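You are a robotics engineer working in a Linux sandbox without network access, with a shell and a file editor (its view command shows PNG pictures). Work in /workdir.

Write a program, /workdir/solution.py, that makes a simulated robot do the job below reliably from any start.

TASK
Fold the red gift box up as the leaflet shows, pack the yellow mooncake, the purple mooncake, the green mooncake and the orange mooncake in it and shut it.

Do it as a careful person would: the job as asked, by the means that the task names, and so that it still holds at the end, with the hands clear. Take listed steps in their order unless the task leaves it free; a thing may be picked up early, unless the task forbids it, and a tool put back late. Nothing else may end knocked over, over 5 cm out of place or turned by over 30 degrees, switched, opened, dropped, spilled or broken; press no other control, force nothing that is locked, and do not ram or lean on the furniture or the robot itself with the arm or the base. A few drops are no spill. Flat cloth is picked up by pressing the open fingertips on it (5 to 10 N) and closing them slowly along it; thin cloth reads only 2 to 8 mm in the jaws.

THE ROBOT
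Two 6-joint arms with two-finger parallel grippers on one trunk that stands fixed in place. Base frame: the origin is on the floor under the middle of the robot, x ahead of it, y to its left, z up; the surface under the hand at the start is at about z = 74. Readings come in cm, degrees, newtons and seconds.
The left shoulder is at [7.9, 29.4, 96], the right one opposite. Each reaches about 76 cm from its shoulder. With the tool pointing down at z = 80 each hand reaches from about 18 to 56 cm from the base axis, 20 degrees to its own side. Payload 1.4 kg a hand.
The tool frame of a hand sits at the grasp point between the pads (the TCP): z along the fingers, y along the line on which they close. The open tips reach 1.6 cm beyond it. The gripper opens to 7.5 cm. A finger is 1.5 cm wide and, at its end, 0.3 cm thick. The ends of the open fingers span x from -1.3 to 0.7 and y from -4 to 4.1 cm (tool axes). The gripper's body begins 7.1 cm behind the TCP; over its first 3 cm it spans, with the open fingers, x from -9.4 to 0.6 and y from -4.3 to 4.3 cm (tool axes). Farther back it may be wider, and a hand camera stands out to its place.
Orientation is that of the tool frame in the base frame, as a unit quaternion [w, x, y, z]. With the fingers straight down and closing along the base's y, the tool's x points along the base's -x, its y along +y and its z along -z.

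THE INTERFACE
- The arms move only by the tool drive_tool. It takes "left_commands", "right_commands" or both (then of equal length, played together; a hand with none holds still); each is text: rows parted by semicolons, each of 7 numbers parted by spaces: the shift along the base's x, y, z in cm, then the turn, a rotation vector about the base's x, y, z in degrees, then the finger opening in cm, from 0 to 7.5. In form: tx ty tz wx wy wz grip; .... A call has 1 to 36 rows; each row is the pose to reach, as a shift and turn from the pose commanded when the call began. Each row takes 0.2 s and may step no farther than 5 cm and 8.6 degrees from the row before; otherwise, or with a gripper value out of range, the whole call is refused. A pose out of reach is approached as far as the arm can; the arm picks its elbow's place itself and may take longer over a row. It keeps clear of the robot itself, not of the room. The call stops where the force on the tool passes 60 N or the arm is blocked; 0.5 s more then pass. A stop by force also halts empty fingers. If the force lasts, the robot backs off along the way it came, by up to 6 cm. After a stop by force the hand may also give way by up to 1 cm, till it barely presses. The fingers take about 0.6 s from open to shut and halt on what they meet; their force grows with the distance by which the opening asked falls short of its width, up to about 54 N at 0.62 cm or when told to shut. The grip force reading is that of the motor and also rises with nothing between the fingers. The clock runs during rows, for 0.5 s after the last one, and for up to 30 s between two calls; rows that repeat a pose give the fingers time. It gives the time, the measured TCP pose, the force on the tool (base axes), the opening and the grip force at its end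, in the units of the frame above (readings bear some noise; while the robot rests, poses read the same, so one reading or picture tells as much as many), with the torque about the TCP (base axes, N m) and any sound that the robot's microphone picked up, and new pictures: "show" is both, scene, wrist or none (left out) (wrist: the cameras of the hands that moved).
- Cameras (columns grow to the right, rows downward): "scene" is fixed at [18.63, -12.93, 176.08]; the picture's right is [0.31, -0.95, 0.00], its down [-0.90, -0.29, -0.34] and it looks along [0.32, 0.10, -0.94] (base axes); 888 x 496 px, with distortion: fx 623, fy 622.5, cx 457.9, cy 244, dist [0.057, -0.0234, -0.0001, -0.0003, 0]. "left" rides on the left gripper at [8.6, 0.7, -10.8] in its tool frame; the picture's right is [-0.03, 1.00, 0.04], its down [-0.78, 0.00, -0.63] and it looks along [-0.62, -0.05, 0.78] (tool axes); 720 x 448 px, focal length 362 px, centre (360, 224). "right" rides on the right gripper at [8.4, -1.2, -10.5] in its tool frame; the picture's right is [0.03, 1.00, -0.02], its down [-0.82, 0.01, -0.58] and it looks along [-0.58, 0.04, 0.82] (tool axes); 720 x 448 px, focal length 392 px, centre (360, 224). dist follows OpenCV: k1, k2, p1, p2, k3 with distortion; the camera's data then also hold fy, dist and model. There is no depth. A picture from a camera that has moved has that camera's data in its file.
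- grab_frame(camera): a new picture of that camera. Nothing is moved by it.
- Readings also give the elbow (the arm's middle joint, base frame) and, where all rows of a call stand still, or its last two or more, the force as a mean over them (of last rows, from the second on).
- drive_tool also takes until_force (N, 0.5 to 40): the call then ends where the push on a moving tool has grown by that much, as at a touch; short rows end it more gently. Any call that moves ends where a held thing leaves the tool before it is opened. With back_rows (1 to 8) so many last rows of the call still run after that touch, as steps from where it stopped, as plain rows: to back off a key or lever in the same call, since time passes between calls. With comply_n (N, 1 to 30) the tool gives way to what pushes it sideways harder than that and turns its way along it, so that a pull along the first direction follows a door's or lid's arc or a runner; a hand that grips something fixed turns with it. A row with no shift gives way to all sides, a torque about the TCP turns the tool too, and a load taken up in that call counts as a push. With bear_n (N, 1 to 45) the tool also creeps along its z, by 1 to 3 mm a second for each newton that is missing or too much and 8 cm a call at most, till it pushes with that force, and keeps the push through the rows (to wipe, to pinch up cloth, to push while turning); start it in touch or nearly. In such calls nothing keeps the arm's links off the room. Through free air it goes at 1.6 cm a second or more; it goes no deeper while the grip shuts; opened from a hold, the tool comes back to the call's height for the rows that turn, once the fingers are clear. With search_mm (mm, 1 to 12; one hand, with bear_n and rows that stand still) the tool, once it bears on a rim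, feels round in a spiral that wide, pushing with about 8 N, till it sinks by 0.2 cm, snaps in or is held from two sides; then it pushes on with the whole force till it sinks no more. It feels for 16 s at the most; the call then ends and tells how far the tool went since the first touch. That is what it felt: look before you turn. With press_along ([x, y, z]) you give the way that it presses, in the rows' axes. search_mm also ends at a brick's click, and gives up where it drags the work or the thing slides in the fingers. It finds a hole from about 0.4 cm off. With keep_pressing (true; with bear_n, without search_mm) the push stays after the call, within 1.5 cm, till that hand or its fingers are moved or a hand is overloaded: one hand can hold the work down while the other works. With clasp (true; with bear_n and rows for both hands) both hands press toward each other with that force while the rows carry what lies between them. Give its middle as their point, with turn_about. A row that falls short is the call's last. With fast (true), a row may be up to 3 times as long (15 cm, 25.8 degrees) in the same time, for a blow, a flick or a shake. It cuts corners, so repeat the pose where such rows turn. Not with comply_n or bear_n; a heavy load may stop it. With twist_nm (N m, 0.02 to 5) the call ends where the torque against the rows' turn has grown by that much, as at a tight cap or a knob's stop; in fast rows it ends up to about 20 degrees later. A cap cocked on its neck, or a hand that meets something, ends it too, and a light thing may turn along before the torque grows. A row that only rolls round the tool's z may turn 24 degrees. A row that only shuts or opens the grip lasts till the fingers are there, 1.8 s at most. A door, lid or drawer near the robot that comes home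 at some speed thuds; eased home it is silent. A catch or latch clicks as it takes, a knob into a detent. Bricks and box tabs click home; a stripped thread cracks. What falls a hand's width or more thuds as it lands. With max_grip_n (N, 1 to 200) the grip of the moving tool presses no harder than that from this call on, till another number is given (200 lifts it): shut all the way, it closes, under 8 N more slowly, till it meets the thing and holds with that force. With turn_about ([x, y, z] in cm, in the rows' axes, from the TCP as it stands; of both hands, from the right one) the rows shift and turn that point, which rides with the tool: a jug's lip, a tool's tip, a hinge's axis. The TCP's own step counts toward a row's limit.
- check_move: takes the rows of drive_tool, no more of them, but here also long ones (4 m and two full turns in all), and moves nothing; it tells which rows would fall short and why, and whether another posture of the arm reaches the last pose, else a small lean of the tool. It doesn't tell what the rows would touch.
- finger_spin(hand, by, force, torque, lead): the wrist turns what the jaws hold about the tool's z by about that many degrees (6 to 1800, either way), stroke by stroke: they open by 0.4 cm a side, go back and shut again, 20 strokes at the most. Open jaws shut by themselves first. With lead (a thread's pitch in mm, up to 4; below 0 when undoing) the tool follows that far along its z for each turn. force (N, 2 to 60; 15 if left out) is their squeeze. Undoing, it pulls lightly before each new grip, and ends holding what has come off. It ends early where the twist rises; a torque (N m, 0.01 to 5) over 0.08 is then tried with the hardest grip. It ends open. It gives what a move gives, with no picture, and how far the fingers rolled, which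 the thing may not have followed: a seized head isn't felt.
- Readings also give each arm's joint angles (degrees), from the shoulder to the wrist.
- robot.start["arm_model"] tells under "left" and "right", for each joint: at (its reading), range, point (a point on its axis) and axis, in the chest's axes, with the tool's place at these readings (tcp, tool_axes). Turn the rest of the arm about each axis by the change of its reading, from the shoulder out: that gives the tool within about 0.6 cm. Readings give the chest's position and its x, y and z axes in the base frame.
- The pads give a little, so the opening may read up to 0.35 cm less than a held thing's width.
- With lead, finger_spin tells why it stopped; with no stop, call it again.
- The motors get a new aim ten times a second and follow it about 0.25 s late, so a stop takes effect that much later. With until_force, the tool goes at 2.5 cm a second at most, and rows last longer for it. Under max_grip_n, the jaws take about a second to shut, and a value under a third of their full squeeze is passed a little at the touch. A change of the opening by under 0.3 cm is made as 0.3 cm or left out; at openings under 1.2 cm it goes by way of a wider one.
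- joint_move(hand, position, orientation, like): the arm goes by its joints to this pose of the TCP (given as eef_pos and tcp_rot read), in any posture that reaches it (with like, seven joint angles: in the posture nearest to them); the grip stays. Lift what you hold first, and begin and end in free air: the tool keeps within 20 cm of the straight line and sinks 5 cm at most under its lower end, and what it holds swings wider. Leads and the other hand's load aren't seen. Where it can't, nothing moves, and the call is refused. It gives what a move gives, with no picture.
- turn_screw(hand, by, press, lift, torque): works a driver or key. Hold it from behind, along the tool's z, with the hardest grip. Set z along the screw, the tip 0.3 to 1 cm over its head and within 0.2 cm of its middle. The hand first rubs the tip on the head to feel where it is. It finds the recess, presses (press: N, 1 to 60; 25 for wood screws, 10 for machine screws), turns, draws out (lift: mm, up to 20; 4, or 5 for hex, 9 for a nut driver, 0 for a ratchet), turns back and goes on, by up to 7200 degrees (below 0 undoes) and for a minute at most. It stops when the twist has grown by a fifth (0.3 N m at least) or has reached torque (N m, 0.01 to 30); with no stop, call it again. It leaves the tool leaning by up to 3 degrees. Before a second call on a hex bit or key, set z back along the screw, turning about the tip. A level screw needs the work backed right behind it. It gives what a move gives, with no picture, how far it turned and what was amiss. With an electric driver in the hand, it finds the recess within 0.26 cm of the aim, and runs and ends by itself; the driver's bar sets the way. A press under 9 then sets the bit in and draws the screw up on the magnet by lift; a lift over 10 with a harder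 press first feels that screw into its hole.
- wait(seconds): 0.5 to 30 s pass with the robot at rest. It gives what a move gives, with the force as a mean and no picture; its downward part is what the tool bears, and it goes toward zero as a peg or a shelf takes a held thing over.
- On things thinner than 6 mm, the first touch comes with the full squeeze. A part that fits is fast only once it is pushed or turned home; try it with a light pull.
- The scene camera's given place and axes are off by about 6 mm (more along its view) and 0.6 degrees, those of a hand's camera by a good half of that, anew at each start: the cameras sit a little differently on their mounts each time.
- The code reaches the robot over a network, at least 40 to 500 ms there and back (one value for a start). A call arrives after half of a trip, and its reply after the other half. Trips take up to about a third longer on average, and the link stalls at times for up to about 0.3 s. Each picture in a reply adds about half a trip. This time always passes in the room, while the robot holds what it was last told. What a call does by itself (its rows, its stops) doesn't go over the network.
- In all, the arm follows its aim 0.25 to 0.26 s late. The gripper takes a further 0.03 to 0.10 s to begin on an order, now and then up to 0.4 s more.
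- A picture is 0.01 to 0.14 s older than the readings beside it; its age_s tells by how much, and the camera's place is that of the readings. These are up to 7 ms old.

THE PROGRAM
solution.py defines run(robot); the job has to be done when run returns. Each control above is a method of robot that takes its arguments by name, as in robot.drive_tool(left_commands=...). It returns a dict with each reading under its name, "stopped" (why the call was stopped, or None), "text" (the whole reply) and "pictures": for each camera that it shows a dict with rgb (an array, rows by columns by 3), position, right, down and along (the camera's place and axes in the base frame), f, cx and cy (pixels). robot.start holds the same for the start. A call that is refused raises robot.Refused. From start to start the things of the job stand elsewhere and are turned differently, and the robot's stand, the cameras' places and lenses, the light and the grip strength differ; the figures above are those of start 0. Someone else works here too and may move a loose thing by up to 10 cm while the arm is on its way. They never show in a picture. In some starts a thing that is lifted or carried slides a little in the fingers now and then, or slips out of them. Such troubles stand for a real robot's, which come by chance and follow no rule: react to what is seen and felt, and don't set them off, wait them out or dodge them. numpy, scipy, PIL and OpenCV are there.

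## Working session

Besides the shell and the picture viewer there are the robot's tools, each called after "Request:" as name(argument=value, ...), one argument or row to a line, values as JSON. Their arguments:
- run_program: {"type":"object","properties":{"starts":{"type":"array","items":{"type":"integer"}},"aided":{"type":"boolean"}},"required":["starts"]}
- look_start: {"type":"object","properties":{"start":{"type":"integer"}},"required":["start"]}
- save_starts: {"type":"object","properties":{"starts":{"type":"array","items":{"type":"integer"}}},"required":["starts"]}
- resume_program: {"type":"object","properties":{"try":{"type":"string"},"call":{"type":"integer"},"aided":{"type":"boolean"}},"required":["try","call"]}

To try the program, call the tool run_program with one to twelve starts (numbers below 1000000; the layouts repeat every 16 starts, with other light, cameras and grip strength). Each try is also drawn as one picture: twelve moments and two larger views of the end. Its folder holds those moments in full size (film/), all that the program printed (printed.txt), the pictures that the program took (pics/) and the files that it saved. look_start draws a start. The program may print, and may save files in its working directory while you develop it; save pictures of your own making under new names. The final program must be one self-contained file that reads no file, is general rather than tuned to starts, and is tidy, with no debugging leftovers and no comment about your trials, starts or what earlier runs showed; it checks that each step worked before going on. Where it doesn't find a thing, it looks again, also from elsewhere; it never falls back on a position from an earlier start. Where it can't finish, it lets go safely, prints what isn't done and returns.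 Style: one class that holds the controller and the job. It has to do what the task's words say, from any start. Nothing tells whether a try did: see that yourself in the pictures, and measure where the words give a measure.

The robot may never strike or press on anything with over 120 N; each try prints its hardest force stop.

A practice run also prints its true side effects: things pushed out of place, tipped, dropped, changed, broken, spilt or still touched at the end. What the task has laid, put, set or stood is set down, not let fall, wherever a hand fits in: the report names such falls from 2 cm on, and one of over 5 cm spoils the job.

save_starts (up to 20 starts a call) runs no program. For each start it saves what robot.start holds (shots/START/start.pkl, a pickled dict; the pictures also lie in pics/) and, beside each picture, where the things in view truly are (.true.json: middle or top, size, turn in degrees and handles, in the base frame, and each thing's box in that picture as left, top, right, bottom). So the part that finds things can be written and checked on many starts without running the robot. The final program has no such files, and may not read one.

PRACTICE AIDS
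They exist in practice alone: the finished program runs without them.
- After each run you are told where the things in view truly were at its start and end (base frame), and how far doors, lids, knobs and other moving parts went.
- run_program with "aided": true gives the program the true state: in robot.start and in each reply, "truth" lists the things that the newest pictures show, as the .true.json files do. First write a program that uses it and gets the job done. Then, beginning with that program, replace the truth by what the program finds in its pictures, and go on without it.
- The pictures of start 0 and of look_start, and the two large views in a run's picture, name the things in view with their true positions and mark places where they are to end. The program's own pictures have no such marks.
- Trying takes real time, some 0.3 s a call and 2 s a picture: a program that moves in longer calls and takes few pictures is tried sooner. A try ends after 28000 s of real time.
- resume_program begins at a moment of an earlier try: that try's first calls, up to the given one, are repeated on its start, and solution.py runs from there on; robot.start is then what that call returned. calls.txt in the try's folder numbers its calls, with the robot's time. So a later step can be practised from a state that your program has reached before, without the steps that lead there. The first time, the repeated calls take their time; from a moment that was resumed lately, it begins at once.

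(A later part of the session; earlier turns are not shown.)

```bash
cd /workdir && ls && cat build.sh go.sh st.sh lg.sh lg2.sh && cat dev.py && wc -l src/*
```

```text
__pycache__
build.sh
cal.pkl
col.py
dev.py
go.sh
job.py
lg.sh
lg2.sh
lib.py
mont.py
old_d_job.py
old_d_job2.py
pics
pnp.py
runs
shots
sim.py
solution.py
src
st.sh
start0
t1.py
t2.py
t3.py
t4.py
t5.py
t6.py
t7.py
t8.py
tr.py
v
vis.py
cd /workdir; cat src/*.py > job.py
# usage: go.sh "step;step" [try call]
cd /workdir; sh build.sh; python3 -c "import job" || exit 1
R=None; [ -n "$2" ] && R="('$2',$3)"
cat > solution.py <<EOT
import sys; sys.path.insert(0,'/workdir')
from dev import *
def run(robot): Dev(robot).go("""$1""".split(';'),$R)
EOT
A="s.lift_back_wall('left');assert s.angle('back wall')>25;s.push_back_wall('left');s.slide_box('left',(43.5,1,0))"
B="s.push_front_wall('left');assert s.angle('front wall')>75"
C="s.lever('left','left inner wall',(-1,16.8),6.1,tool(0,25));s.lever('right','right inner wall',(-1,16.8),6.1,tool(0,25))"
D="s.hold_floor('left');s.fold_ear('right','front');s.fold_ear('right','back');s.let_up('left');s.hold_floor('right');s.fold_ear('left','front');s.fold_ear('left','back')"
F="s.raise_side('left');s.true_wall('left','front');s.let_up('right');s.inspect('left','left outer wall');s.hold_ear('right')"
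cd /workdir; n=$(ls runs | tail -1 | cut -c1-3); for d in runs/${n}_*; do echo "## $d"; sed -n "/${1:-==}/,\$p" $d/log.txt | grep -v -E "^\.|${2:-^$}"; done
# only lines with news
cd /workdir; sh lg.sh "$1" "$2" | grep -E "^##|==|EXC|!!|OBS|=|\(" | sed -E 's/ from call.*//; s/ [0-9.]+s$//; s/ +/ /g' | cut -c1-${3:-140}
from job import *
import pickle,time,os,sys,traceback,shutil
np.set_printoptions(suppress=True,linewidth=220,precision=1)
def fm(v): return ','.join('%.1f'%x for x in v)
def ab(n): return ''.join(x[0] for x in n.split()) if n!='lid' else 'lid'
class Spy:
    def __init__(s,robot,job): s.robot=robot;s.job=job;s.start=robot.start;s.Refused=robot.Refused
    def __getattr__(s,n):
        f=getattr(s.robot,n)
        def g(**k):
            s.job.n+=1;r=f(**k);s.job.note(r);return r
        return g
class Dev(GiftBoxJob):
    def __init__(s,robot):
        s.n=0;s.T={};s.fresh={};s.f=open('log.txt','w');s.nobs=0
        super().__init__(Spy(robot,s));s.note(robot.start);shutil.copy('/workdir/job.py','job_used.py')
    def log(s,*a): print(*a,file=s.f,flush=True)
    def note(s,r):
        for e in r.get('truth') or []:
            n=e['name'].replace('red gift box ','');s.T[n]=e;s.fresh[n]=s.n
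        ex={k:v for k,v in r.items() if not k.startswith(('left_','right_','chest','stopped in')) and 'allow a turn' not in k and k not in('text','t','truth','pictures','arm_model') and v}
        if ex: s.log('   !!',ex)
        elif re.search('click|thud|crack|sound|heard',r.get('text','')): s.log('   !! snd',re.findall('.{0,30}(?:click|thud|crack).{0,30}',r['text']))
    def tru(s,since,changed=False):
        o=[];last=s.__dict__.setdefault('last',{})
        for n,e in s.T.items():
            if s.fresh[n]<since: continue
            if 'now' in e: v='%s=%.0f'%(ab(n),e['now']);key=np.array([e['now']/2.])
            elif n=='red gift box': v='box(%.1f %.1f %.1f %d t%d)'%(*e['centre'],e['yaw']+90,e['tilt']);key=np.r_[np.array(e['centre'])*4,e['yaw']/1.5,e['tilt']/1.5]
            elif 'cake' in n: v='%s(%.1f %.1f %.1f %d t%d)'%(n[:3],*e['centre'],e['yaw'],e['tilt']);key=np.r_[np.array(e['centre'])*4,e['yaw']/2,e['tilt']/2]
            else: continue
            if n not in last or np.abs(key-last[n]).max()>=1:
                if n in last or 'now' not in e or abs(e['now'])>2: o.append(v)
                last[n]=key
        return ' '.join(o)
    def play(s,hand,rws,**k):
        rows={hand:rws}
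        who=[f.name for f in traceback.extract_stack() if f.name not in('play','move','<lambda>')][-1];info=[]
        for h,R in rows.items():
            ob=s.obstacles(h);c=np.min([s.clearance(h,m,g,ob,0 if who=='travel' else 9) for m,g,_ in R[::2]+R[-1:]],0);M=np.array([m for m,_,_ in R])
            lim=''.join(str(i+1) for i in np.flatnonzero(((M<=LOWEST+.01)|(M>=HIGHEST-.01)).any(0)))
            info.append(' '.join('%s:%.1f'%(n,v) for n,v in zip(('arm','card','table','trunk','leaf'),c) if v<(.5 if n!='card' or who=='travel' else -9))+(' LIM'+lim if lim else ''))
        try: super().play(hand,rws,**k)
        finally:
            for h,i in zip(rows,info):
                open('joints.txt','a').write(' '.join(map(str,[s.n,who,h,*s.aim[h].round(2),*s.motors(h).round(2),*s.drag[h].round(2),*s.push[h].round(1)]))+'\n')
                p=s.tip(h)[0];e=p-s.tip(h,s.aim[h])[0];t=s.tru(s.n);dull=who in('travel','let_up','hold_down') and not i and not t and np.abs(e).max()<1.3
                s.log('%s%3d %s'%('.' if dull else ' ',s.n,who[:9]),h[0],fm(p),'e',fm(e),'w%.1f'%s.width(h),'F%.1f'%np.linalg.norm(s.push[h]) if who=='follow' else '',i,t)
    def view(s,*a):
        v=super().view(*a);t=s.tru(s.n)
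        if t: s.log(' %3d view'%s.n,t)
        return v
    def observe(s,*cams,views=()):
        n0=s.n;views=list(views)+[s.view(c) for c in cams];t=time.process_time()
        pickle.dump(dict(state=s.state.copy(),doubt=s.doubt.copy(),T={k:v for k,v in s.T.items() if s.fresh[k]>=n0},reading={k:v for k,v in s.reading.items() if k!='pictures'},cakes=s.cakes,red_level=s.red_level,
            views=[(v.camera,dict(v.picture,rgb=cv2.imencode('.jpg',v.picture['rgb'],[1,97,cv2.IMWRITE_JPEG_SAMPLING_FACTOR,cv2.IMWRITE_JPEG_SAMPLING_FACTOR_444])[1])) for v in views]),open('obs%03d.pkl'%s.n,'wb'))
        r=super().observe(views=views);b=s.T.get('red gift box');sd=np.sqrt(np.diag(s.doubt))
        d=s.state[:4]-(np.r_[b['centre'][:2],b['centre'][2]-.15,b['yaw']+90] if b else 0)
        s.log(' %3d OBS %s %.2f'%(s.n,''.join(v.camera[0] for v in views),r),fm(d),*['%s=%.0f%s%s'%(ab(n),s.angle(n),'?' if sd[i]>4 else '','(%.0f)'%s.T[n]['now'] if s.fresh.get(n,-1)>=n0 and abs(s.T[n]['now']-s.angle(n))>3 else '') for n,i in CREASE.items() if abs(s.angle(n))>3 or (s.fresh.get(n,-1)>=n0 and abs(s.T[n]['now'])>3)],'%.1fs'%(time.process_time()-t))
        s.mark()
        return r
    def go(s,steps,resume=None):
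        if resume:
            d=pickle.load(open('/workdir/runs/%s/at%03d.pkl'%resume,'rb'));d.pop('T');d.pop('fresh');s.__dict__.update(d)
        for st in steps:
            s.log('==',st,'from call',s.n,'t',s.reading['t'])
            try: exec(st,globals(),dict(s=s))
            except Exception: s.log('EXC',repr(sys.exc_info()[1]),[(f.name,f.lineno) for f in traceback.extract_tb(sys.exc_info()[2])][2:]);break
            s.mark()
    def mark(s):
        pickle.dump({k:v for k,v in s.__dict__.items() if k not in('robot','f','reading')},open('at%03d.pkl'%s.n,'wb'))
    def t1(s,grip,h='left'):
        s.move(h,Way(grip=grip,push=0*Z),Way(),Way(),Way((1.8,s.tip(h)[0][1],2.2)),speed=.7);s.view(h)
        s.move(h,Way(s.tip(h)[0]*(1,1,0)+.8*Z,push=0*Z),speed=.4);s.view(h)
        for f in (10,20,30,40):
            s.move(h,Way(push=-f*Z));s.log('   F',s.reading[h+'_wrist_force']);s.view(h)
        s.log(s.reading['text'][:900])
        s.move(h,Way(push=0*Z),Way(grip=4),Way(),Way());s.view(h)
  289 src/a_head.py
  302 src/b_see.py
  199 src/c_move.py
  338 src/d_job.py
 1128 total
```

```bash
cd /workdir && cat src/a_head.py src/b_see.py
```

```text
"""Folds a roll-end gift box from its flat blank, packs four mooncakes and shuts the lid.

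Lengths are in cm and angles in degrees.  The box frame has its origin on the table under the
middle of the box floor, X toward the lid and Y to the left.  Hand poses are those of the point
between the fingertips.  They are written for the left hand and mirrored for the right one.
"""
import re
from collections import namedtuple

import cv2
import numpy as np
from scipy.spatial import cKDTree
from scipy.spatial.distance import cdist
from scipy.spatial.transform import Rotation

X, Y, Z = np.eye(3)
SIDE = {'left': 1, 'right': -1}
OTHER = {'left': 'right', 'right': 'left'}
CAKES = ('yellow', 'purple', 'green', 'orange')

# A waypoint; what is left out stays as it was.  `push` is the force that the fingertips exert.
Way = namedtuple('Way', 'at axes grip push', defaults=(None,) * 4)


def turn(vector):
    """Rotation matrix of a rotation vector."""
    return cv2.Rodrigues(np.radians(np.asarray(vector, float)))[0]


def turn_of(matrix):
    """Rotation vector of a rotation matrix."""
    return Rotation.from_matrix(matrix).as_rotvec(degrees=True)


def sin(angle):
    return np.sin(np.radians(angle))


def cos(angle):
    return np.cos(np.radians(angle))


def bearing(x, y):
    return np.degrees(np.arctan2(y, x))


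def wrap(angle, period=360):
    return (angle + period / 2) % period - period / 2


def tool(yaw=0, ahead=0, inward=0):
    """Tool axes: fingers down, tipped away from the camera, tipped to the right, then yawed."""
    return turn(Z * yaw) @ turn(-X * inward) @ turn(-Y * ahead) @ DOWN


def beads(start, end, radii, count):
    """A row of spheres, each as x, y, z, radius."""
    return np.c_[np.linspace(start, end, count), np.linspace(*radii, count)]


# ---------------------------------------------------------------------------- the arm

DOWN = np.diag([-1., 1, -1])
UPPER_ARM, FOREARM, WRIST_LINK = 26.4, np.array([24.5, 0, 6]), 7.4
WRIST_TO_TIP, TCP_TO_TIP = np.array([4.4, 0, 18.23]), 1.6
LOWEST = np.array([-146, -86, -72, -176, -86, -115.])
HIGHEST = np.array([146, 116, 83, -3, 86, 115.])
STIFFNESS = np.array([80, 80, 80, 10, 10, 10.])        # N m per radian

FINGER = np.vstack([beads([.3, .2, -.25], [-.6, 1.2, -6.6], (.25, 1.2), 8),
                    beads([-.4, .2, -.25], [-5, 1, -5.4], (.25, 1), 8),
                    beads([-1.2, .5, -2.6], [-2.8, 1.2, -6.6], (.5, 1.2), 3),
                    beads([-4.6, 1.1, -6.9], [-8.3, 1.1, -6.9], (1.1, 1.1), 3)])
FINGER_EDGES = np.array([[x, k * (.35 + .28 * up), -up] for up in np.arange(0, 6.1, .25)
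                         for x in (.55, -.65 - up) for k in (1, -1)])
PALM = np.vstack([beads([x, -3.2, -9], [x, 3.2, -9], (1.2, 1.2), 4) for x in (-.6, -3.1, -5.7, -8.2)]
                 + [beads([-4.4, 0, -12.1], [-4.4, 0, -19.6], (3, 3), 4),
                    beads([0, .3, -13.3], [7, .9, -13.3], (.8, .8), 5), [[9, 1, -13.3, 2]]])
WRIST = np.array([[8, 0, -7.4, 3.4], [6, 0, -7.4, 3.4], [3, 0, -3, 3], [0, -1, 0, 3.6], [0, 1, 0, 3.6]])
LOWER_LINK = beads([3, 0, 6], [22, 0, 6], (3.3, 3), 7)
UPPER_LINK = beads([0, 0, 10], [0, 0, UPPER_ARM], (4.2, 4.5), 5)
TRUNK = np.array([[-9, -42.7, 77.5], [16.6, 42.7, 85.8]])
LEAFLET = np.array([[31, -30, 0], [60, 30, 32]])       # the room kept free behind the flat blank


def shoulder(hand):
    return np.array([6, 30 * SIDE[hand], 96.])


def links(hand, joints):
    """Origin and axes of the upper arm, the forearm, the wrist and the fingertips."""
    swing = turn(Z * joints[0])
    upper, fore, wrist = (swing @ turn(Y * pitch) for pitch in np.cumsum(joints[1:4]))
    axes = wrist @ turn(X * joints[4]) @ turn(Z * joints[5]) @ DOWN
    root = shoulder(hand) + 2 * swing[:, 0]
    elbow = root + UPPER_ARM * upper[:, 2]
    knuckle = elbow + fore @ FOREARM
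    tip = knuckle - WRIST_LINK * wrist[:, 2] + axes @ WRIST_TO_TIP
    return (root, upper), (elbow, fore), (knuckle, wrist), (tip, axes)


def jacobian(hand, joints):
    """Motion of the fingertips (shift, then turn) per radian of each joint."""
    (root, upper), (elbow, _), (knuckle, wrist), (tip, axes) = links(hand, joints)
    centre = tip - axes @ WRIST_TO_TIP
    about = np.array([Z, upper[:, 1], upper[:, 1], upper[:, 1], wrist[:, 0], -axes[:, 2]])
    arms = tip - np.array([shoulder(hand), root, elbow, knuckle, centre, centre])
    return np.c_[np.cross(about, arms), about].T


def solve_arm(hand, tip, axes, offsets=0):
    """Motor angles for a fingertip pose; at the joints' limits the place counts more than the axes."""
    centre = tip - axes @ WRIST_TO_TIP - shoulder(hand)
    swing = bearing(*centre[:2])
    m = turn(-Z * swing) @ axes @ DOWN
    pitch = bearing(m[2, 2], m[0, 2])
    out = np.hypot(*centre[:2]) - 2 + WRIST_LINK * sin(pitch)
    up = centre[2] + WRIST_LINK * cos(pitch)
    fore = np.linalg.norm(FOREARM)
    bend = (out ** 2 + up ** 2 - UPPER_ARM ** 2 - fore ** 2) / (2 * UPPER_ARM * fore)
    bend = np.degrees(np.arccos(np.clip(bend, -1, 1)))
    lift = bearing(up, out) - bearing(UPPER_ARM + fore * cos(bend), fore * sin(bend))
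    elbow = bend - 90 + bearing(FOREARM[0], FOREARM[2])
    exact = np.array([swing, lift, elbow, pitch - lift - elbow,
                      -bearing(np.hypot(*m[1, :2]), m[1, 2]), bearing(m[1, 1], m[1, 0])]) - offsets
    joints = np.clip(exact, LOWEST, HIGHEST)
    if (joints == exact).all():
        return joints
    weight = np.array([1, 1, 1, 3, 3, 3.])
    for _ in range(15):
        at, has = links(hand, joints + offsets)[3]
        miss = np.r_[tip - at, cv2.Rodrigues(axes @ has.T)[0][:, 0]] * weight
        slope = jacobian(hand, joints + offsets) * weight[:, None]
        for _ in range(3):
            step = np.degrees(np.linalg.solve(slope.T @ slope + .3 * np.eye(6), slope.T @ miss))
            slope[:, ((joints <= LOWEST) & (step < 0)) | ((joints >= HIGHEST) & (step > 0))] = 0
        joints = np.clip(joints + step / max(1, np.abs(step).max() / 15), LOWEST, HIGHEST)
        if np.abs(step).max() < .05:
            break
    return joints


# ---------------------------------------------------------------------------- the blank

CARD = .3
FLOOR_X, FLOOR_Y, WALL = 6.4, 9.8, 6.3
EAR_Y, EAR, WALL_TOP, FLAP = 9.5, 6., .7, 13.1
LID_Y, LID, WING, TUCK = 8.76, 12.5, 5.35, 5.8
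SPRING = .022       # N cm for each cm of a crease and each degree beyond its angle of rest
Panel = namedtuple('Panel', 'parent pivot axis outline')


def set_after(angle):
    """The angle to which a crease springs back after it has been held at this one."""
    return .62 * (angle - 10)


def cut_blank():
    """The panels as they lie flat, each hinged to its parent."""
    panels = {}

    def add(name, parent, pivot, away, outline):
        panels[name] = Panel(parent, np.array([*pivot, CARD / 2]), np.cross(away, Z), np.array(outline))

    def both(half):
        return half + [(x, -y) for x, y in reversed(half)]

    top, end = FLOOR_X + WALL, FLOOR_X + WALL + LID
    add('floor', None, (0, 0), X, both([(-FLOOR_X, FLOOR_Y), (FLOOR_X, FLOOR_Y)]))
    for wall, e in (('front', -1), ('back', 1)):
        add(wall + ' wall', 'floor', (e * FLOOR_X, 0), e * X, both([(e * FLOOR_X, EAR_Y), (e * top, EAR_Y)]))
    add('lid', 'back wall', (top, 0), X, both([(top, LID_Y), (end, LID_Y)]))
    corner = [(end + TUCK - 2.8 + 2.8 * sin(a), 5.45 + 2.8 * cos(a)) for a in (0, 30, 60, 90)]
    add('tuck flap', 'lid', (end, 0), X, both([(end, 8.25)] + corner))
    ear = np.array([(6.7, EAR_Y), (6.7, EAR_Y + EAR), (10.8, EAR_Y + EAR), (12.2, 13.2), (12.4, EAR_Y)])
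    wing = np.array([(13, LID_Y), (13.2, 9.7), (13.9, 10.9), (15.2, 12.3),
                     (18.1, LID_Y + WING), (22.6, LID_Y + WING), (24.6, LID_Y)])
    creases = FLOOR_Y + np.array([0, WALL, WALL + WALL_TOP, FLAP])
    strips = (('outer wall', FLOOR_X, FLOOR_X), ('wall top', 6.05, 6.05), ('inner wall', 6.05, 5.8))
    for side, k in SIDE.items():
        for wall, e in (('front', -1), ('back', 1)):
            add(f'{side} {wall} ear', wall + ' wall', (0, k * EAR_Y), k * Y, ear * (e, k))
        add(side + ' lid wing', 'lid', (0, k * LID_Y), k * Y, wing * (1, k))
        parent = 'floor'
        for (name, a, b), near, far in zip(strips, k * creases, k * creases[1:]):
            add(f'{side} {name}', parent, (0, near), k * Y, [(-a, near), (-b, far), (b, far), (a, near)])
            parent = f'{side} {name}'
    return panels


def trace_rims(panels):
    """Each panel's bounding lines, and points on its rim: panel, x, y, outward normal, is it a cut."""
    bounds = np.tile([0, 0, 1.], (len(panels), 10, 1))
    points = []
    for i, panel in enumerate(panels.values()):
        for j, (a, b) in enumerate(zip(panel.outline, np.roll(panel.outline, -1, 0))):
            length = np.linalg.norm(b - a)
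            normal = (b - a)[::-1] * (1, -1) / length
            normal *= np.sign(normal @ (a - panel.outline.mean(0)))
            bounds[i, j] = *normal, normal @ a
            count = max(1, int(length / .7))
            points += [(i, *(a + (b - a) * (n + .5) / count), *normal) for n in range(count)]
    points = np.array(points)
    points = points[(points[:, 1] > -12) | (np.abs(points[:, 2]) > 1.3)]       # not at the thumb notch
    beyond = points[:, 1:3] + .1 * points[:, 3:]
    joined = (bounds[..., :2] @ beyond.T < bounds[..., 2:]).all(1).any(0)
    return bounds, np.c_[points, ~joined]


def dot_faces(bounds, rim):
    """Points all over the panels: the panel of each, and its place on the flat blank."""
    grid = np.mgrid[-13:32:1.2, -24:24:1.2].reshape(2, -1)
    panel, spot = np.nonzero((bounds[..., :2] @ grid < bounds[..., 2:]).all(1))
    return np.r_[panel, rim[:, 0].astype(int)], np.r_[grid.T[spot], rim[:, 1:3]]


PANELS = cut_blank()
NAMES = list(PANELS)
BOUNDS, RIM = trace_rims(PANELS)
FACES = dot_faces(BOUNDS, RIM)


def carried_by(name):
    """The panel and those on which it hangs."""
    return [name] + carried_by(PANELS[name].parent) if name else []


HANGS_ON = np.array([[other in carried_by(name) for other in NAMES[1:]] for name in NAMES])

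# ---------------------------------------------------------------------------- what is estimated
# One vector holds the box (x, y, z, heading), its crease angles, and the errors of the arms
# (base shift and turn, joint offsets, tool turn), of the cameras' mounts and of the newest pictures.

CREASE = {name: 3 + i for i, name in enumerate(NAMES) if i}
ARM = {'left': slice(20, 35), 'right': slice(35, 50)}
MOUNT = {'left': slice(50, 56), 'right': slice(56, 62), 'scene': slice(62, 68)}
JITTER = {'left': slice(68, 74), 'right': slice(74, 80), 'scene': slice(80, 86)}
ARM_SPREAD = [.55] * 3 + [.6] * 3 + [.3, .4, .4, 2, 2, 2] + [.2] * 3
MOUNT_SPREAD = [.35] * 3 + [.3] * 3
JITTER_SPREAD = [.08] * 3 + [.15] * 3
FIRST_SPREAD = np.array([3, 3, 1.5, 5] + [.1] * 16 + ARM_SPREAD * 2 + MOUNT_SPREAD * 2
                        + [.7, .7, 1.2, .7, .7, .7] + JITTER_SPREAD * 3)


def panel_frames(state):
    """For each panel, the turn and the shift that take it from the flat blank to its place."""
    turns, shifts = [turn(Z * state[3])], [state[:3]]
    for name in NAMES[1:]:
        panel = PANELS[name]
        parent = NAMES.index(panel.parent)
        fold = turn(panel.axis * state[CREASE[name]])
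        turns.append(turns[parent] @ fold)
        shifts.append(shifts[parent] + turns[parent] @ (panel.pivot - fold @ panel.pivot))
    return np.array(turns), np.array(shifts)


def true_links(state, hand, motors):
    """The arm's links where they truly are at these motor angles."""
    error = state[ARM[hand]]
    base, foot = turn(error[3:6]), shoulder(hand)
    frames = [(foot + error[:3] + base @ (at - foot), base @ axes)
              for at, axes in links(hand, motors + error[6:12])]
    return frames[:3] + [(frames[3][0], frames[3][1] @ turn(error[12:]))]


def project(picture, pose, points):
    """Pixels at which a camera with this pose sees the points."""
    seen = (points - pose[0]) @ pose[1]
    flat = seen[..., :2] / np.maximum(seen[..., 2:], .5)
    if 'dist' in picture:
        r = np.minimum((flat ** 2).sum(-1, keepdims=True), 2.5)
        k1, k2, _, _, k3 = picture['dist']
        flat = flat * (1 + r * (k1 + r * (k2 + r * k3)))
    return flat * (picture['f'], picture.get('fy', picture['f'])) + (picture['cx'], picture['cy'])


def sample(image, pixels):
    return cv2.remap(image, pixels.astype(np.float32), None, cv2.INTER_LINEAR)


def redness(rgb):
    smooth = cv2.GaussianBlur(rgb.astype(np.float32), (0, 0), .6)
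    return (smooth[..., 0] - smooth[..., 1]) / (smooth[..., 0] + smooth[..., 1] + 12)


WORLD = np.zeros(4)
SIDE_WALL = ('outer wall', 'wall top', 'inner wall')
END = {'front': -1, 'back': 1}
LOOSE = 6       # a crease angle in more doubt than this is searched for over its whole range
View = namedtuple('View', 'camera picture motors red free')


class Unfinished(Exception):
    """A step that could not be done."""


class GiftBoxJob:
    """The controller of both arms and the job that they do."""

    def __init__(self, robot):
        self.robot = robot
        self.reading = robot.start
        self.state = np.zeros(len(FIRST_SPREAD))
        self.doubt = np.diag(FIRST_SPREAD ** 2)
        self.commanded = {hand: self.read_tcp(hand) for hand in SIDE}
        self.aim = {hand: self.motors(hand) for hand in SIDE}
        self.grip = dict.fromkeys(SIDE, 7.5)
        self.push = {hand: np.zeros(3) for hand in SIDE}
        self.drag = {hand: np.zeros(6) for hand in SIDE}
        self.trim = {hand: np.zeros(6) for hand in SIDE}
        self.adrift = set()
        self.idle = set(SIDE)
        self.red_level = {}
        self.first_place = None
        self.cakes = {}

    # ------------------------------------------------------------------------ readings

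    def read_tcp(self, hand):
        w, x, y, z = self.reading[hand + '_tcp_rot']
        return np.array(self.reading[hand + '_eef_pos']), Rotation.from_quat([x, y, z, w]).as_matrix()

    def motors(self, hand):
        q, k = self.reading[hand + '_joint angles'], SIDE[hand]
        return np.array([-k * q[0], q[1], q[3] - 90, q[4] - 90, k * (q[5] - 90), k * q[6]])

    def width(self, hand):
        return self.reading[hand + '_width']

    def angle(self, panel):
        return self.state[CREASE[panel]]

    def body(self, hand, motors=None, grip=None):
        """The arm as spheres, the fingers first."""
        motors = self.motors(hand) if motors is None else motors
        finger = FINGER + (0, (self.width(hand) if grip is None else grip) / 2, 0, 0)
        gripper = np.vstack([finger, finger * (1, -1, 1, 1), PALM * (1, SIDE[hand], 1, 1)])
        parts = zip((gripper, WRIST, LOWER_LINK, UPPER_LINK), true_links(self.state, hand, motors)[::-1])
        return np.vstack([np.c_[part[:, :3] @ axes.T + at, part[:, 3]] for part, (at, axes) in parts])

    # ------------------------------------------------------------------------ seeing

    def camera_pose(self, state, view):
        picture = view.picture
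        at = np.array(picture['position'], float)
        axes = np.array([picture['right'], picture['down'], picture['along']], float).T
        if view.camera in SIDE:
            read, read_axes = links(view.camera, view.motors)[3]
            tip, tip_axes = true_links(state, view.camera, view.motors)[3]
            fix = tip_axes @ read_axes.T
            at, axes = tip + fix @ (at - read), fix @ axes
        error = state[MOUNT[view.camera]] + state[JITTER[view.camera]]
        return at + axes @ error[:3], axes @ turn(error[3:])

    def view(self, camera, picture=None):
        """A picture with its map of red card (+1, else -1) and of where no arm is in the way."""
        picture = picture or self.robot.grab_frame(camera=camera)['pictures'][camera]
        red = redness(picture['rgb'])
        if camera not in self.red_level and (red > .33).mean() > (.005 if camera == 'scene' else .04):
            self.red_level[camera] = np.median(red[red > .33])
        red = np.clip((red - self.red_level.get(camera, .43) + .1) / .06, -1, 1).astype(np.float32)
        view = View(camera, picture, self.motors(camera) if camera in SIDE else None, red, np.ones_like(red))
        pose = self.camera_pose(self.state, view)
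        spheres = np.vstack([self.body(hand) for hand in SIDE if hand != camera] + [self.cake_spheres()])
        depths = (spheres[:, :3] - pose[0]) @ pose[1][:, 2]
        for pixel, depth, radius in zip(project(picture, pose, spheres[:, :3]), depths, spheres[:, 3]):
            if depth > radius + 1:
                cv2.circle(view.free, pixel.astype(int).tolist(), int(picture['f'] * (radius + .8) / depth), 0, -1)
        if camera in SIDE:
            tip, axes = true_links(self.state, camera, view.motors)[3]
            finger = np.array([[.8, -.2, .3], [.8, .6, .3], [-1, -.2, .3], [-9, -.2, -5.6], [.8, -.2, -9],
                               [.8, 2.9, -6], [.8, 2.9, -9], [-9, 2.9, -6]]) + Y * self.width(camera) / 2
            palm = np.array([[x, y, z] for x in (-9, .8) for y in (-4.8, 4.8) for z in (-6.7, -14)])
            for part in (finger, finger * (1, -1, 1), palm):
                hull = cv2.convexHull(project(picture, pose, part @ axes.T + tip).astype(np.int32))
                cv2.fillConvexPoly(view.free, hull, 0)
        return view

    def cake_spheres(self):
        spots = [(*(cake[:3] + turn(Z * cake[3]) @ (x, y, -1.2)), 1.3) for cake in self.cakes.values()
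                 for x in (-1.9, 0, 1.9) for y in (-1.9, 0, 1.9)]
        return np.array(spots).reshape(-1, 4)

    def outline(self, view, pose, frames):
        """Rim points at which the camera should see red card end: panel, place, pixel, outward normal."""
        turns, shifts = frames
        eye = np.einsum('pji,pj->pi', turns, pose[0] - shifts)
        panel = RIM[:, 0].astype(int)
        facing = np.sign(eye[panel, 2:] - CARD / 2)
        points = np.einsum('pij,pj->pi', turns[panel], np.c_[RIM[:, 1:3], (1 + facing) * CARD / 2]) + shifts[panel]
        outward = np.einsum('pij,pj->pi', turns[panel, :, :2], RIM[:, 3:5])
        through = -facing * turns[panel, :, 2]
        pixel, along, within, behind = project(view.picture, pose, np.array(
            [points, points + .1 * np.cross(outward, through), points - outward, points + CARD * through]))
        normal = (along - pixel)[:, ::-1] * (1, -1)
        normal /= np.linalg.norm(normal, axis=1, keepdims=True) + 1e-9
        face = ((pixel - within) * normal).sum(1)
        normal *= np.sign(face)[:, None]
        cut_shows = (RIM[:, 5] > 0) & (((behind - pixel) * normal).sum(1) > 2.2)
        depth = (points - pose[0]) @ pose[1][:, 2]
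        keep = np.flatnonzero((np.abs(face) > 2) & (depth > 3) & (sample(view.free, pixel[None])[0] > .99))
        rays = points[keep] - pose[0]
        beside = rays + (normal[keep] @ pose[1][:, :2].T) * (.25 + depth[keep, None] * 2 / view.picture['f'])

        def first_hit(rays):
            local = rays @ turns
            reach = (CARD / 2 - eye[:, 2:]) / (local[..., 2] + 1e-9)
            spots = eye[:, None, :2] + local[..., :2] * reach[..., None]
            hit = (BOUNDS[..., :2] @ spots.transpose(0, 2, 1) < BOUNDS[..., 2:] + .05).all(1) & (reach > 0)
            hit &= np.arange(len(NAMES))[:, None] != panel[keep]
            return np.where(hit, reach, np.inf).min(0)

        keep = keep[(first_hit(rays) > 1) & (cut_shows[keep] | np.isinf(first_hit(beside)))]
        return panel[keep], points[keep], pixel[keep], normal[keep]

    @staticmethod
    def find_edges(view, pixel, normal, reach):
        """How far along each normal the nearest end of red card lies, and whether there is one."""
        steps = np.arange(-reach - 3, reach + 4)
        lines = pixel[:, None] + normal[:, None] * steps[:, None]
        red = sample(view.red, lines)
        ends = ((red[:, 3:-3] > 0) & (red[:, 4:-2] <= 0) & (red[:, 1:-5] + red[:, 2:-4] > 1)
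                & (sample(view.free, lines)[:, 5:-1] > .99))
        best = np.where(ends, np.abs(steps[3:-3]), 999).argmin(1)
        rows = np.arange(len(best))
        inner, outer = red[rows, best + 3], red[rows, best + 4]
        return steps[best + 3] + inner / np.maximum(inner - outer, 1e-3), ends[rows, best]

    def camera_slopes(self, view):
        """Shift and turn of the camera per unit of each estimated quantity."""
        at, axes = self.camera_pose(self.state, view)
        slopes = np.zeros((6, len(self.state)))
        for i in np.r_[MOUNT[view.camera], JITTER[view.camera], ARM.get(view.camera, slice(0))]:
            moved = self.state.copy()
            moved[i] += .1
            new_at, new_axes = self.camera_pose(moved, view)
            spin = np.linalg.solve(axes.T, new_axes.T).T
            slopes[:, i] = np.r_[new_at - at, (spin - spin.T)[[2, 0, 1], [1, 2, 0]] / 2] * 10
        return slopes

    def fit(self, views, slopes, state, reaches):
        """Moves the estimate until the box's outline lies on the edges in the views."""
        prior = np.linalg.inv(self.doubt)
        before = np.where(np.diag(self.doubt) > LOOSE ** 2, state, self.state)
        state, known = state.copy(), prior
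        for reach in reaches:
            turns, shifts = frames = panel_frames(state)
            hinges = np.array([turns[i] @ PANELS[name].axis for i, name in enumerate(NAMES)])[1:]
            pivots = np.array([turns[i] @ PANELS[name].pivot + shifts[i] for i, name in enumerate(NAMES)])[1:]
            rows, misses = [np.zeros((0, len(state)))], [np.zeros(0)]
            for view, slope in zip(views, slopes):
                at, axes = pose = self.camera_pose(state, view)
                panel, points, pixel, normal = self.outline(view, pose, frames)
                if not len(panel):
                    continue
                miss, found = self.find_edges(view, pixel, normal, reach)
                seen = (points - at) @ axes
                pull = (np.c_[normal, -(normal * seen[:, :2]).sum(1) / seen[:, 2]] @ axes.T
                        * view.picture['f'] / seen[:, 2:])
                row = -np.c_[pull, np.cross(points - at, pull)] @ slope
                row[:, :3] = pull
                row[:, 3] = np.radians(np.cross(points - state[:3], pull)[:, 2])
                row[:, 4:20] = HANGS_ON[panel] * np.radians(np.cross(points, pull) @ hinges.T
                                                           + pull @ np.cross(pivots, hinges).T)
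                rows.append(row[found])
                misses.append(miss[found])
            rows, misses, step = np.vstack(rows), np.concatenate(misses), np.zeros(len(state))
            for scale in (reach, reach / 2, reach / 3, reach / 3):
                weighted = rows.T / (1 + ((misses - rows @ step) / scale) ** 2) ** 2 / (reach / 2.5) ** 2
                known = prior + weighted @ rows
                step = np.linalg.solve(known, weighted @ misses + prior @ (before - state))
            state += step
        return state, known

    def agreement(self, views, state):
        """How well the views bear the estimate out: a score, and the share of the outline that is found."""
        turns, shifts = frames = panel_frames(state)
        score = found = expected = 0
        for view in views:
            pose = self.camera_pose(state, view)
            _, _, pixel, normal = self.outline(view, pose, frames)
            if len(pixel):
                miss, there = self.find_edges(view, pixel, normal, 6)
                found += (there * np.exp(-(miss / 3) ** 2)).sum()
                expected += len(pixel)
            drawn = np.zeros(view.red[::4, ::4].shape, np.uint8)
            for panel, spin, shift in zip(PANELS.values(), turns, shifts):
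                corners = project(view.picture, pose, panel.outline @ spin[:, :2].T + spin[:, 2] * CARD / 2 + shift)
                cv2.fillConvexPoly(drawn, (corners * 4).astype(np.int32), 1, shift=4)
            wrong = (drawn > 0) != (view.red[::4, ::4] > 0)
            cell = 4 * np.linalg.norm(pose[0] - state[:3]) / view.picture['f']
            score -= (wrong * view.free[::4, ::4]).sum() * cell ** 2
        return score + 1.5 * found - .5 * expected, found / max(expected, 30)

    def observe(self, *cameras, views=()):
        """Looks through the cameras and updates the estimate; tells the share of the outline that fits."""
        views = list(views) + [self.view(camera) for camera in cameras]
        for view in views:
            self.forget(JITTER[view.camera], 0, JITTER_SPREAD)
            if view.camera in SIDE:
                self.doubt[ARM[view.camera], ARM[view.camera]] += np.eye(15) * .03 ** 2
        slopes = [self.camera_slopes(view) for view in views]
        spread = np.sqrt(np.diag(self.doubt))

        def rate(state):
            score, share = self.agreement(views, state)
            return score - np.minimum(((state - self.state)[:20] / spread[:20]) ** 2 * 3, 25).sum(), share

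        def settle(state):
            state = self.fit(views, slopes, state, (40, 28, 18, 12, 8))[0]
            for i in 4 + np.flatnonzero(spread[4:20] > LOOSE):
                trials = np.tile(state, (40, 1))
                trials[1:, i] = np.linspace(-60 * ('ear' in NAMES[i - 3]), 130, 39)
                state = max(trials, key=rate)
            state, known = self.fit(views, slopes, state, (12, 8, 5, 4, 4))
            return (*rate(state), state, known)

        best = settle(self.state)
        for stray in np.vstack([np.eye(4)[[0, 1, 3]] * size for size in (1.5, -1.5, 3.5, -3.5)]):
            if best[1] > .72:
                break
            guess = self.state.copy()
            guess[:4] += stray * np.maximum(spread[:4], (1, 1, 0, 4))
            best = max(best, settle(guess), key=lambda result: result[0])
        if best[1] > .4:
            self.state, self.doubt = best[2], np.linalg.inv(best[3])
        return best[1]

    def forget(self, part, value, spread):
        part = np.r_[part]
        self.state[part] = value
        self.doubt[part, :] = self.doubt[:, part] = 0
        self.doubt[part, part] = np.square(spread)

    def expect(self, angles=None, slide=.5, spread=12):
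        """After a touch the box may have slid, and these creases should stand near these angles."""
        self.doubt[:20, :20] += np.diag([slide, slide, 0, 4 * slide, *4 * (np.abs(self.state[4:20]) > 8)]) ** 2
        for name, angle in (angles or {}).items():
            self.forget(CREASE[name], angle, spread)

    def find_blank(self, views):
        """A first guess of where the flat blank lies, from the views laid out on the table top."""
        ground = np.stack(np.meshgrid(np.arange(-30., 120), np.arange(-90., 90), 74.3, indexing='ij'), -1)[:, :, 0]
        plan = 0
        for view in views:
            pose = self.camera_pose(self.state, view)
            ahead = (ground - pose[0]) @ pose[1][:, 2] > 3
            plan = plan + sample((view.red + .4) * view.free, project(view.picture, pose, ground)) * ahead
        matches = []
        for heading in range(-180, 180, 3):
            shape = np.zeros((75, 75), np.float32)
            for panel in PANELS.values():
                corners = panel.outline @ turn(Z * heading)[:2, :2].T + 37
                cv2.fillConvexPoly(shape, (corners[:, ::-1] * 16).astype(np.int32), 1, shift=4)
            shape = 1.5 * shape - .5 * cv2.dilate(shape, np.ones((7, 7)))
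            _, score, _, (column, row) = cv2.minMaxLoc(cv2.matchTemplate(plan, shape, cv2.TM_CCORR))
            matches.append((score, *ground[row + 37, column + 37] - CARD * Z, heading))
        self.forget(slice(4), max(matches)[1:], FIRST_SPREAD[:4])

    def find_fingertips(self, views):
        """Corrects the mount of a hand's camera by where it sees the open fingertips."""
        hand, picture = views[-1].camera, views[-1].picture
        bright = cv2.GaussianBlur(np.max([v.picture['rgb'][..., 0] for v in views], 0).astype(np.float32), (0, 0), .8)
        corners = np.array([[.45, k * (self.width(hand) / 2 + .19), -.05] for k in (1, -1)])

        def expected(state):
            tip, axes = true_links(state, hand, views[-1].motors)[3]
            return project(picture, self.camera_pose(state, views[-1]), corners @ axes.T + tip).ravel()

        self.forget(JITTER[hand], 0, JITTER_SPREAD)
        seen = []
        for left, top in expected(self.state).reshape(2, 2).astype(int) - 50:
            window = bright[top:top + 115, left:left + 100]
            dark, ground = np.percentile(window[-15:], 12), np.percentile(window[:25], 30)
            _, labels = cv2.connectedComponents((window < (dark + ground) / 2).astype(np.uint8))
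            rows, columns = np.nonzero(labels == 1 + np.bincount(labels[-1], minlength=2)[1:].argmax())
            if ground < 1.6 * dark or not len(rows) or rows[0] == 0 or (rows < rows[0] + 3).sum() > 30:
                return False
            seen += [left + columns[rows < rows[0] + 3].mean(), top + rows[0] - .5]
        slope = np.zeros((4, len(self.state)))
        for i in np.r_[MOUNT[hand]]:
            slope[:, i] = (expected(self.state + .1 * np.eye(len(self.state))[i]) - expected(self.state)) * 10
        miss = seen - expected(self.state)
        weight = np.linalg.inv(slope @ self.doubt @ slope.T + np.eye(4) * 1.5)
        if miss @ weight @ miss > 25:
            return False
        gain = self.doubt @ slope.T @ weight
        self.state = self.state + gain @ miss
        self.doubt = self.doubt - gain @ slope @ self.doubt
        return True
```

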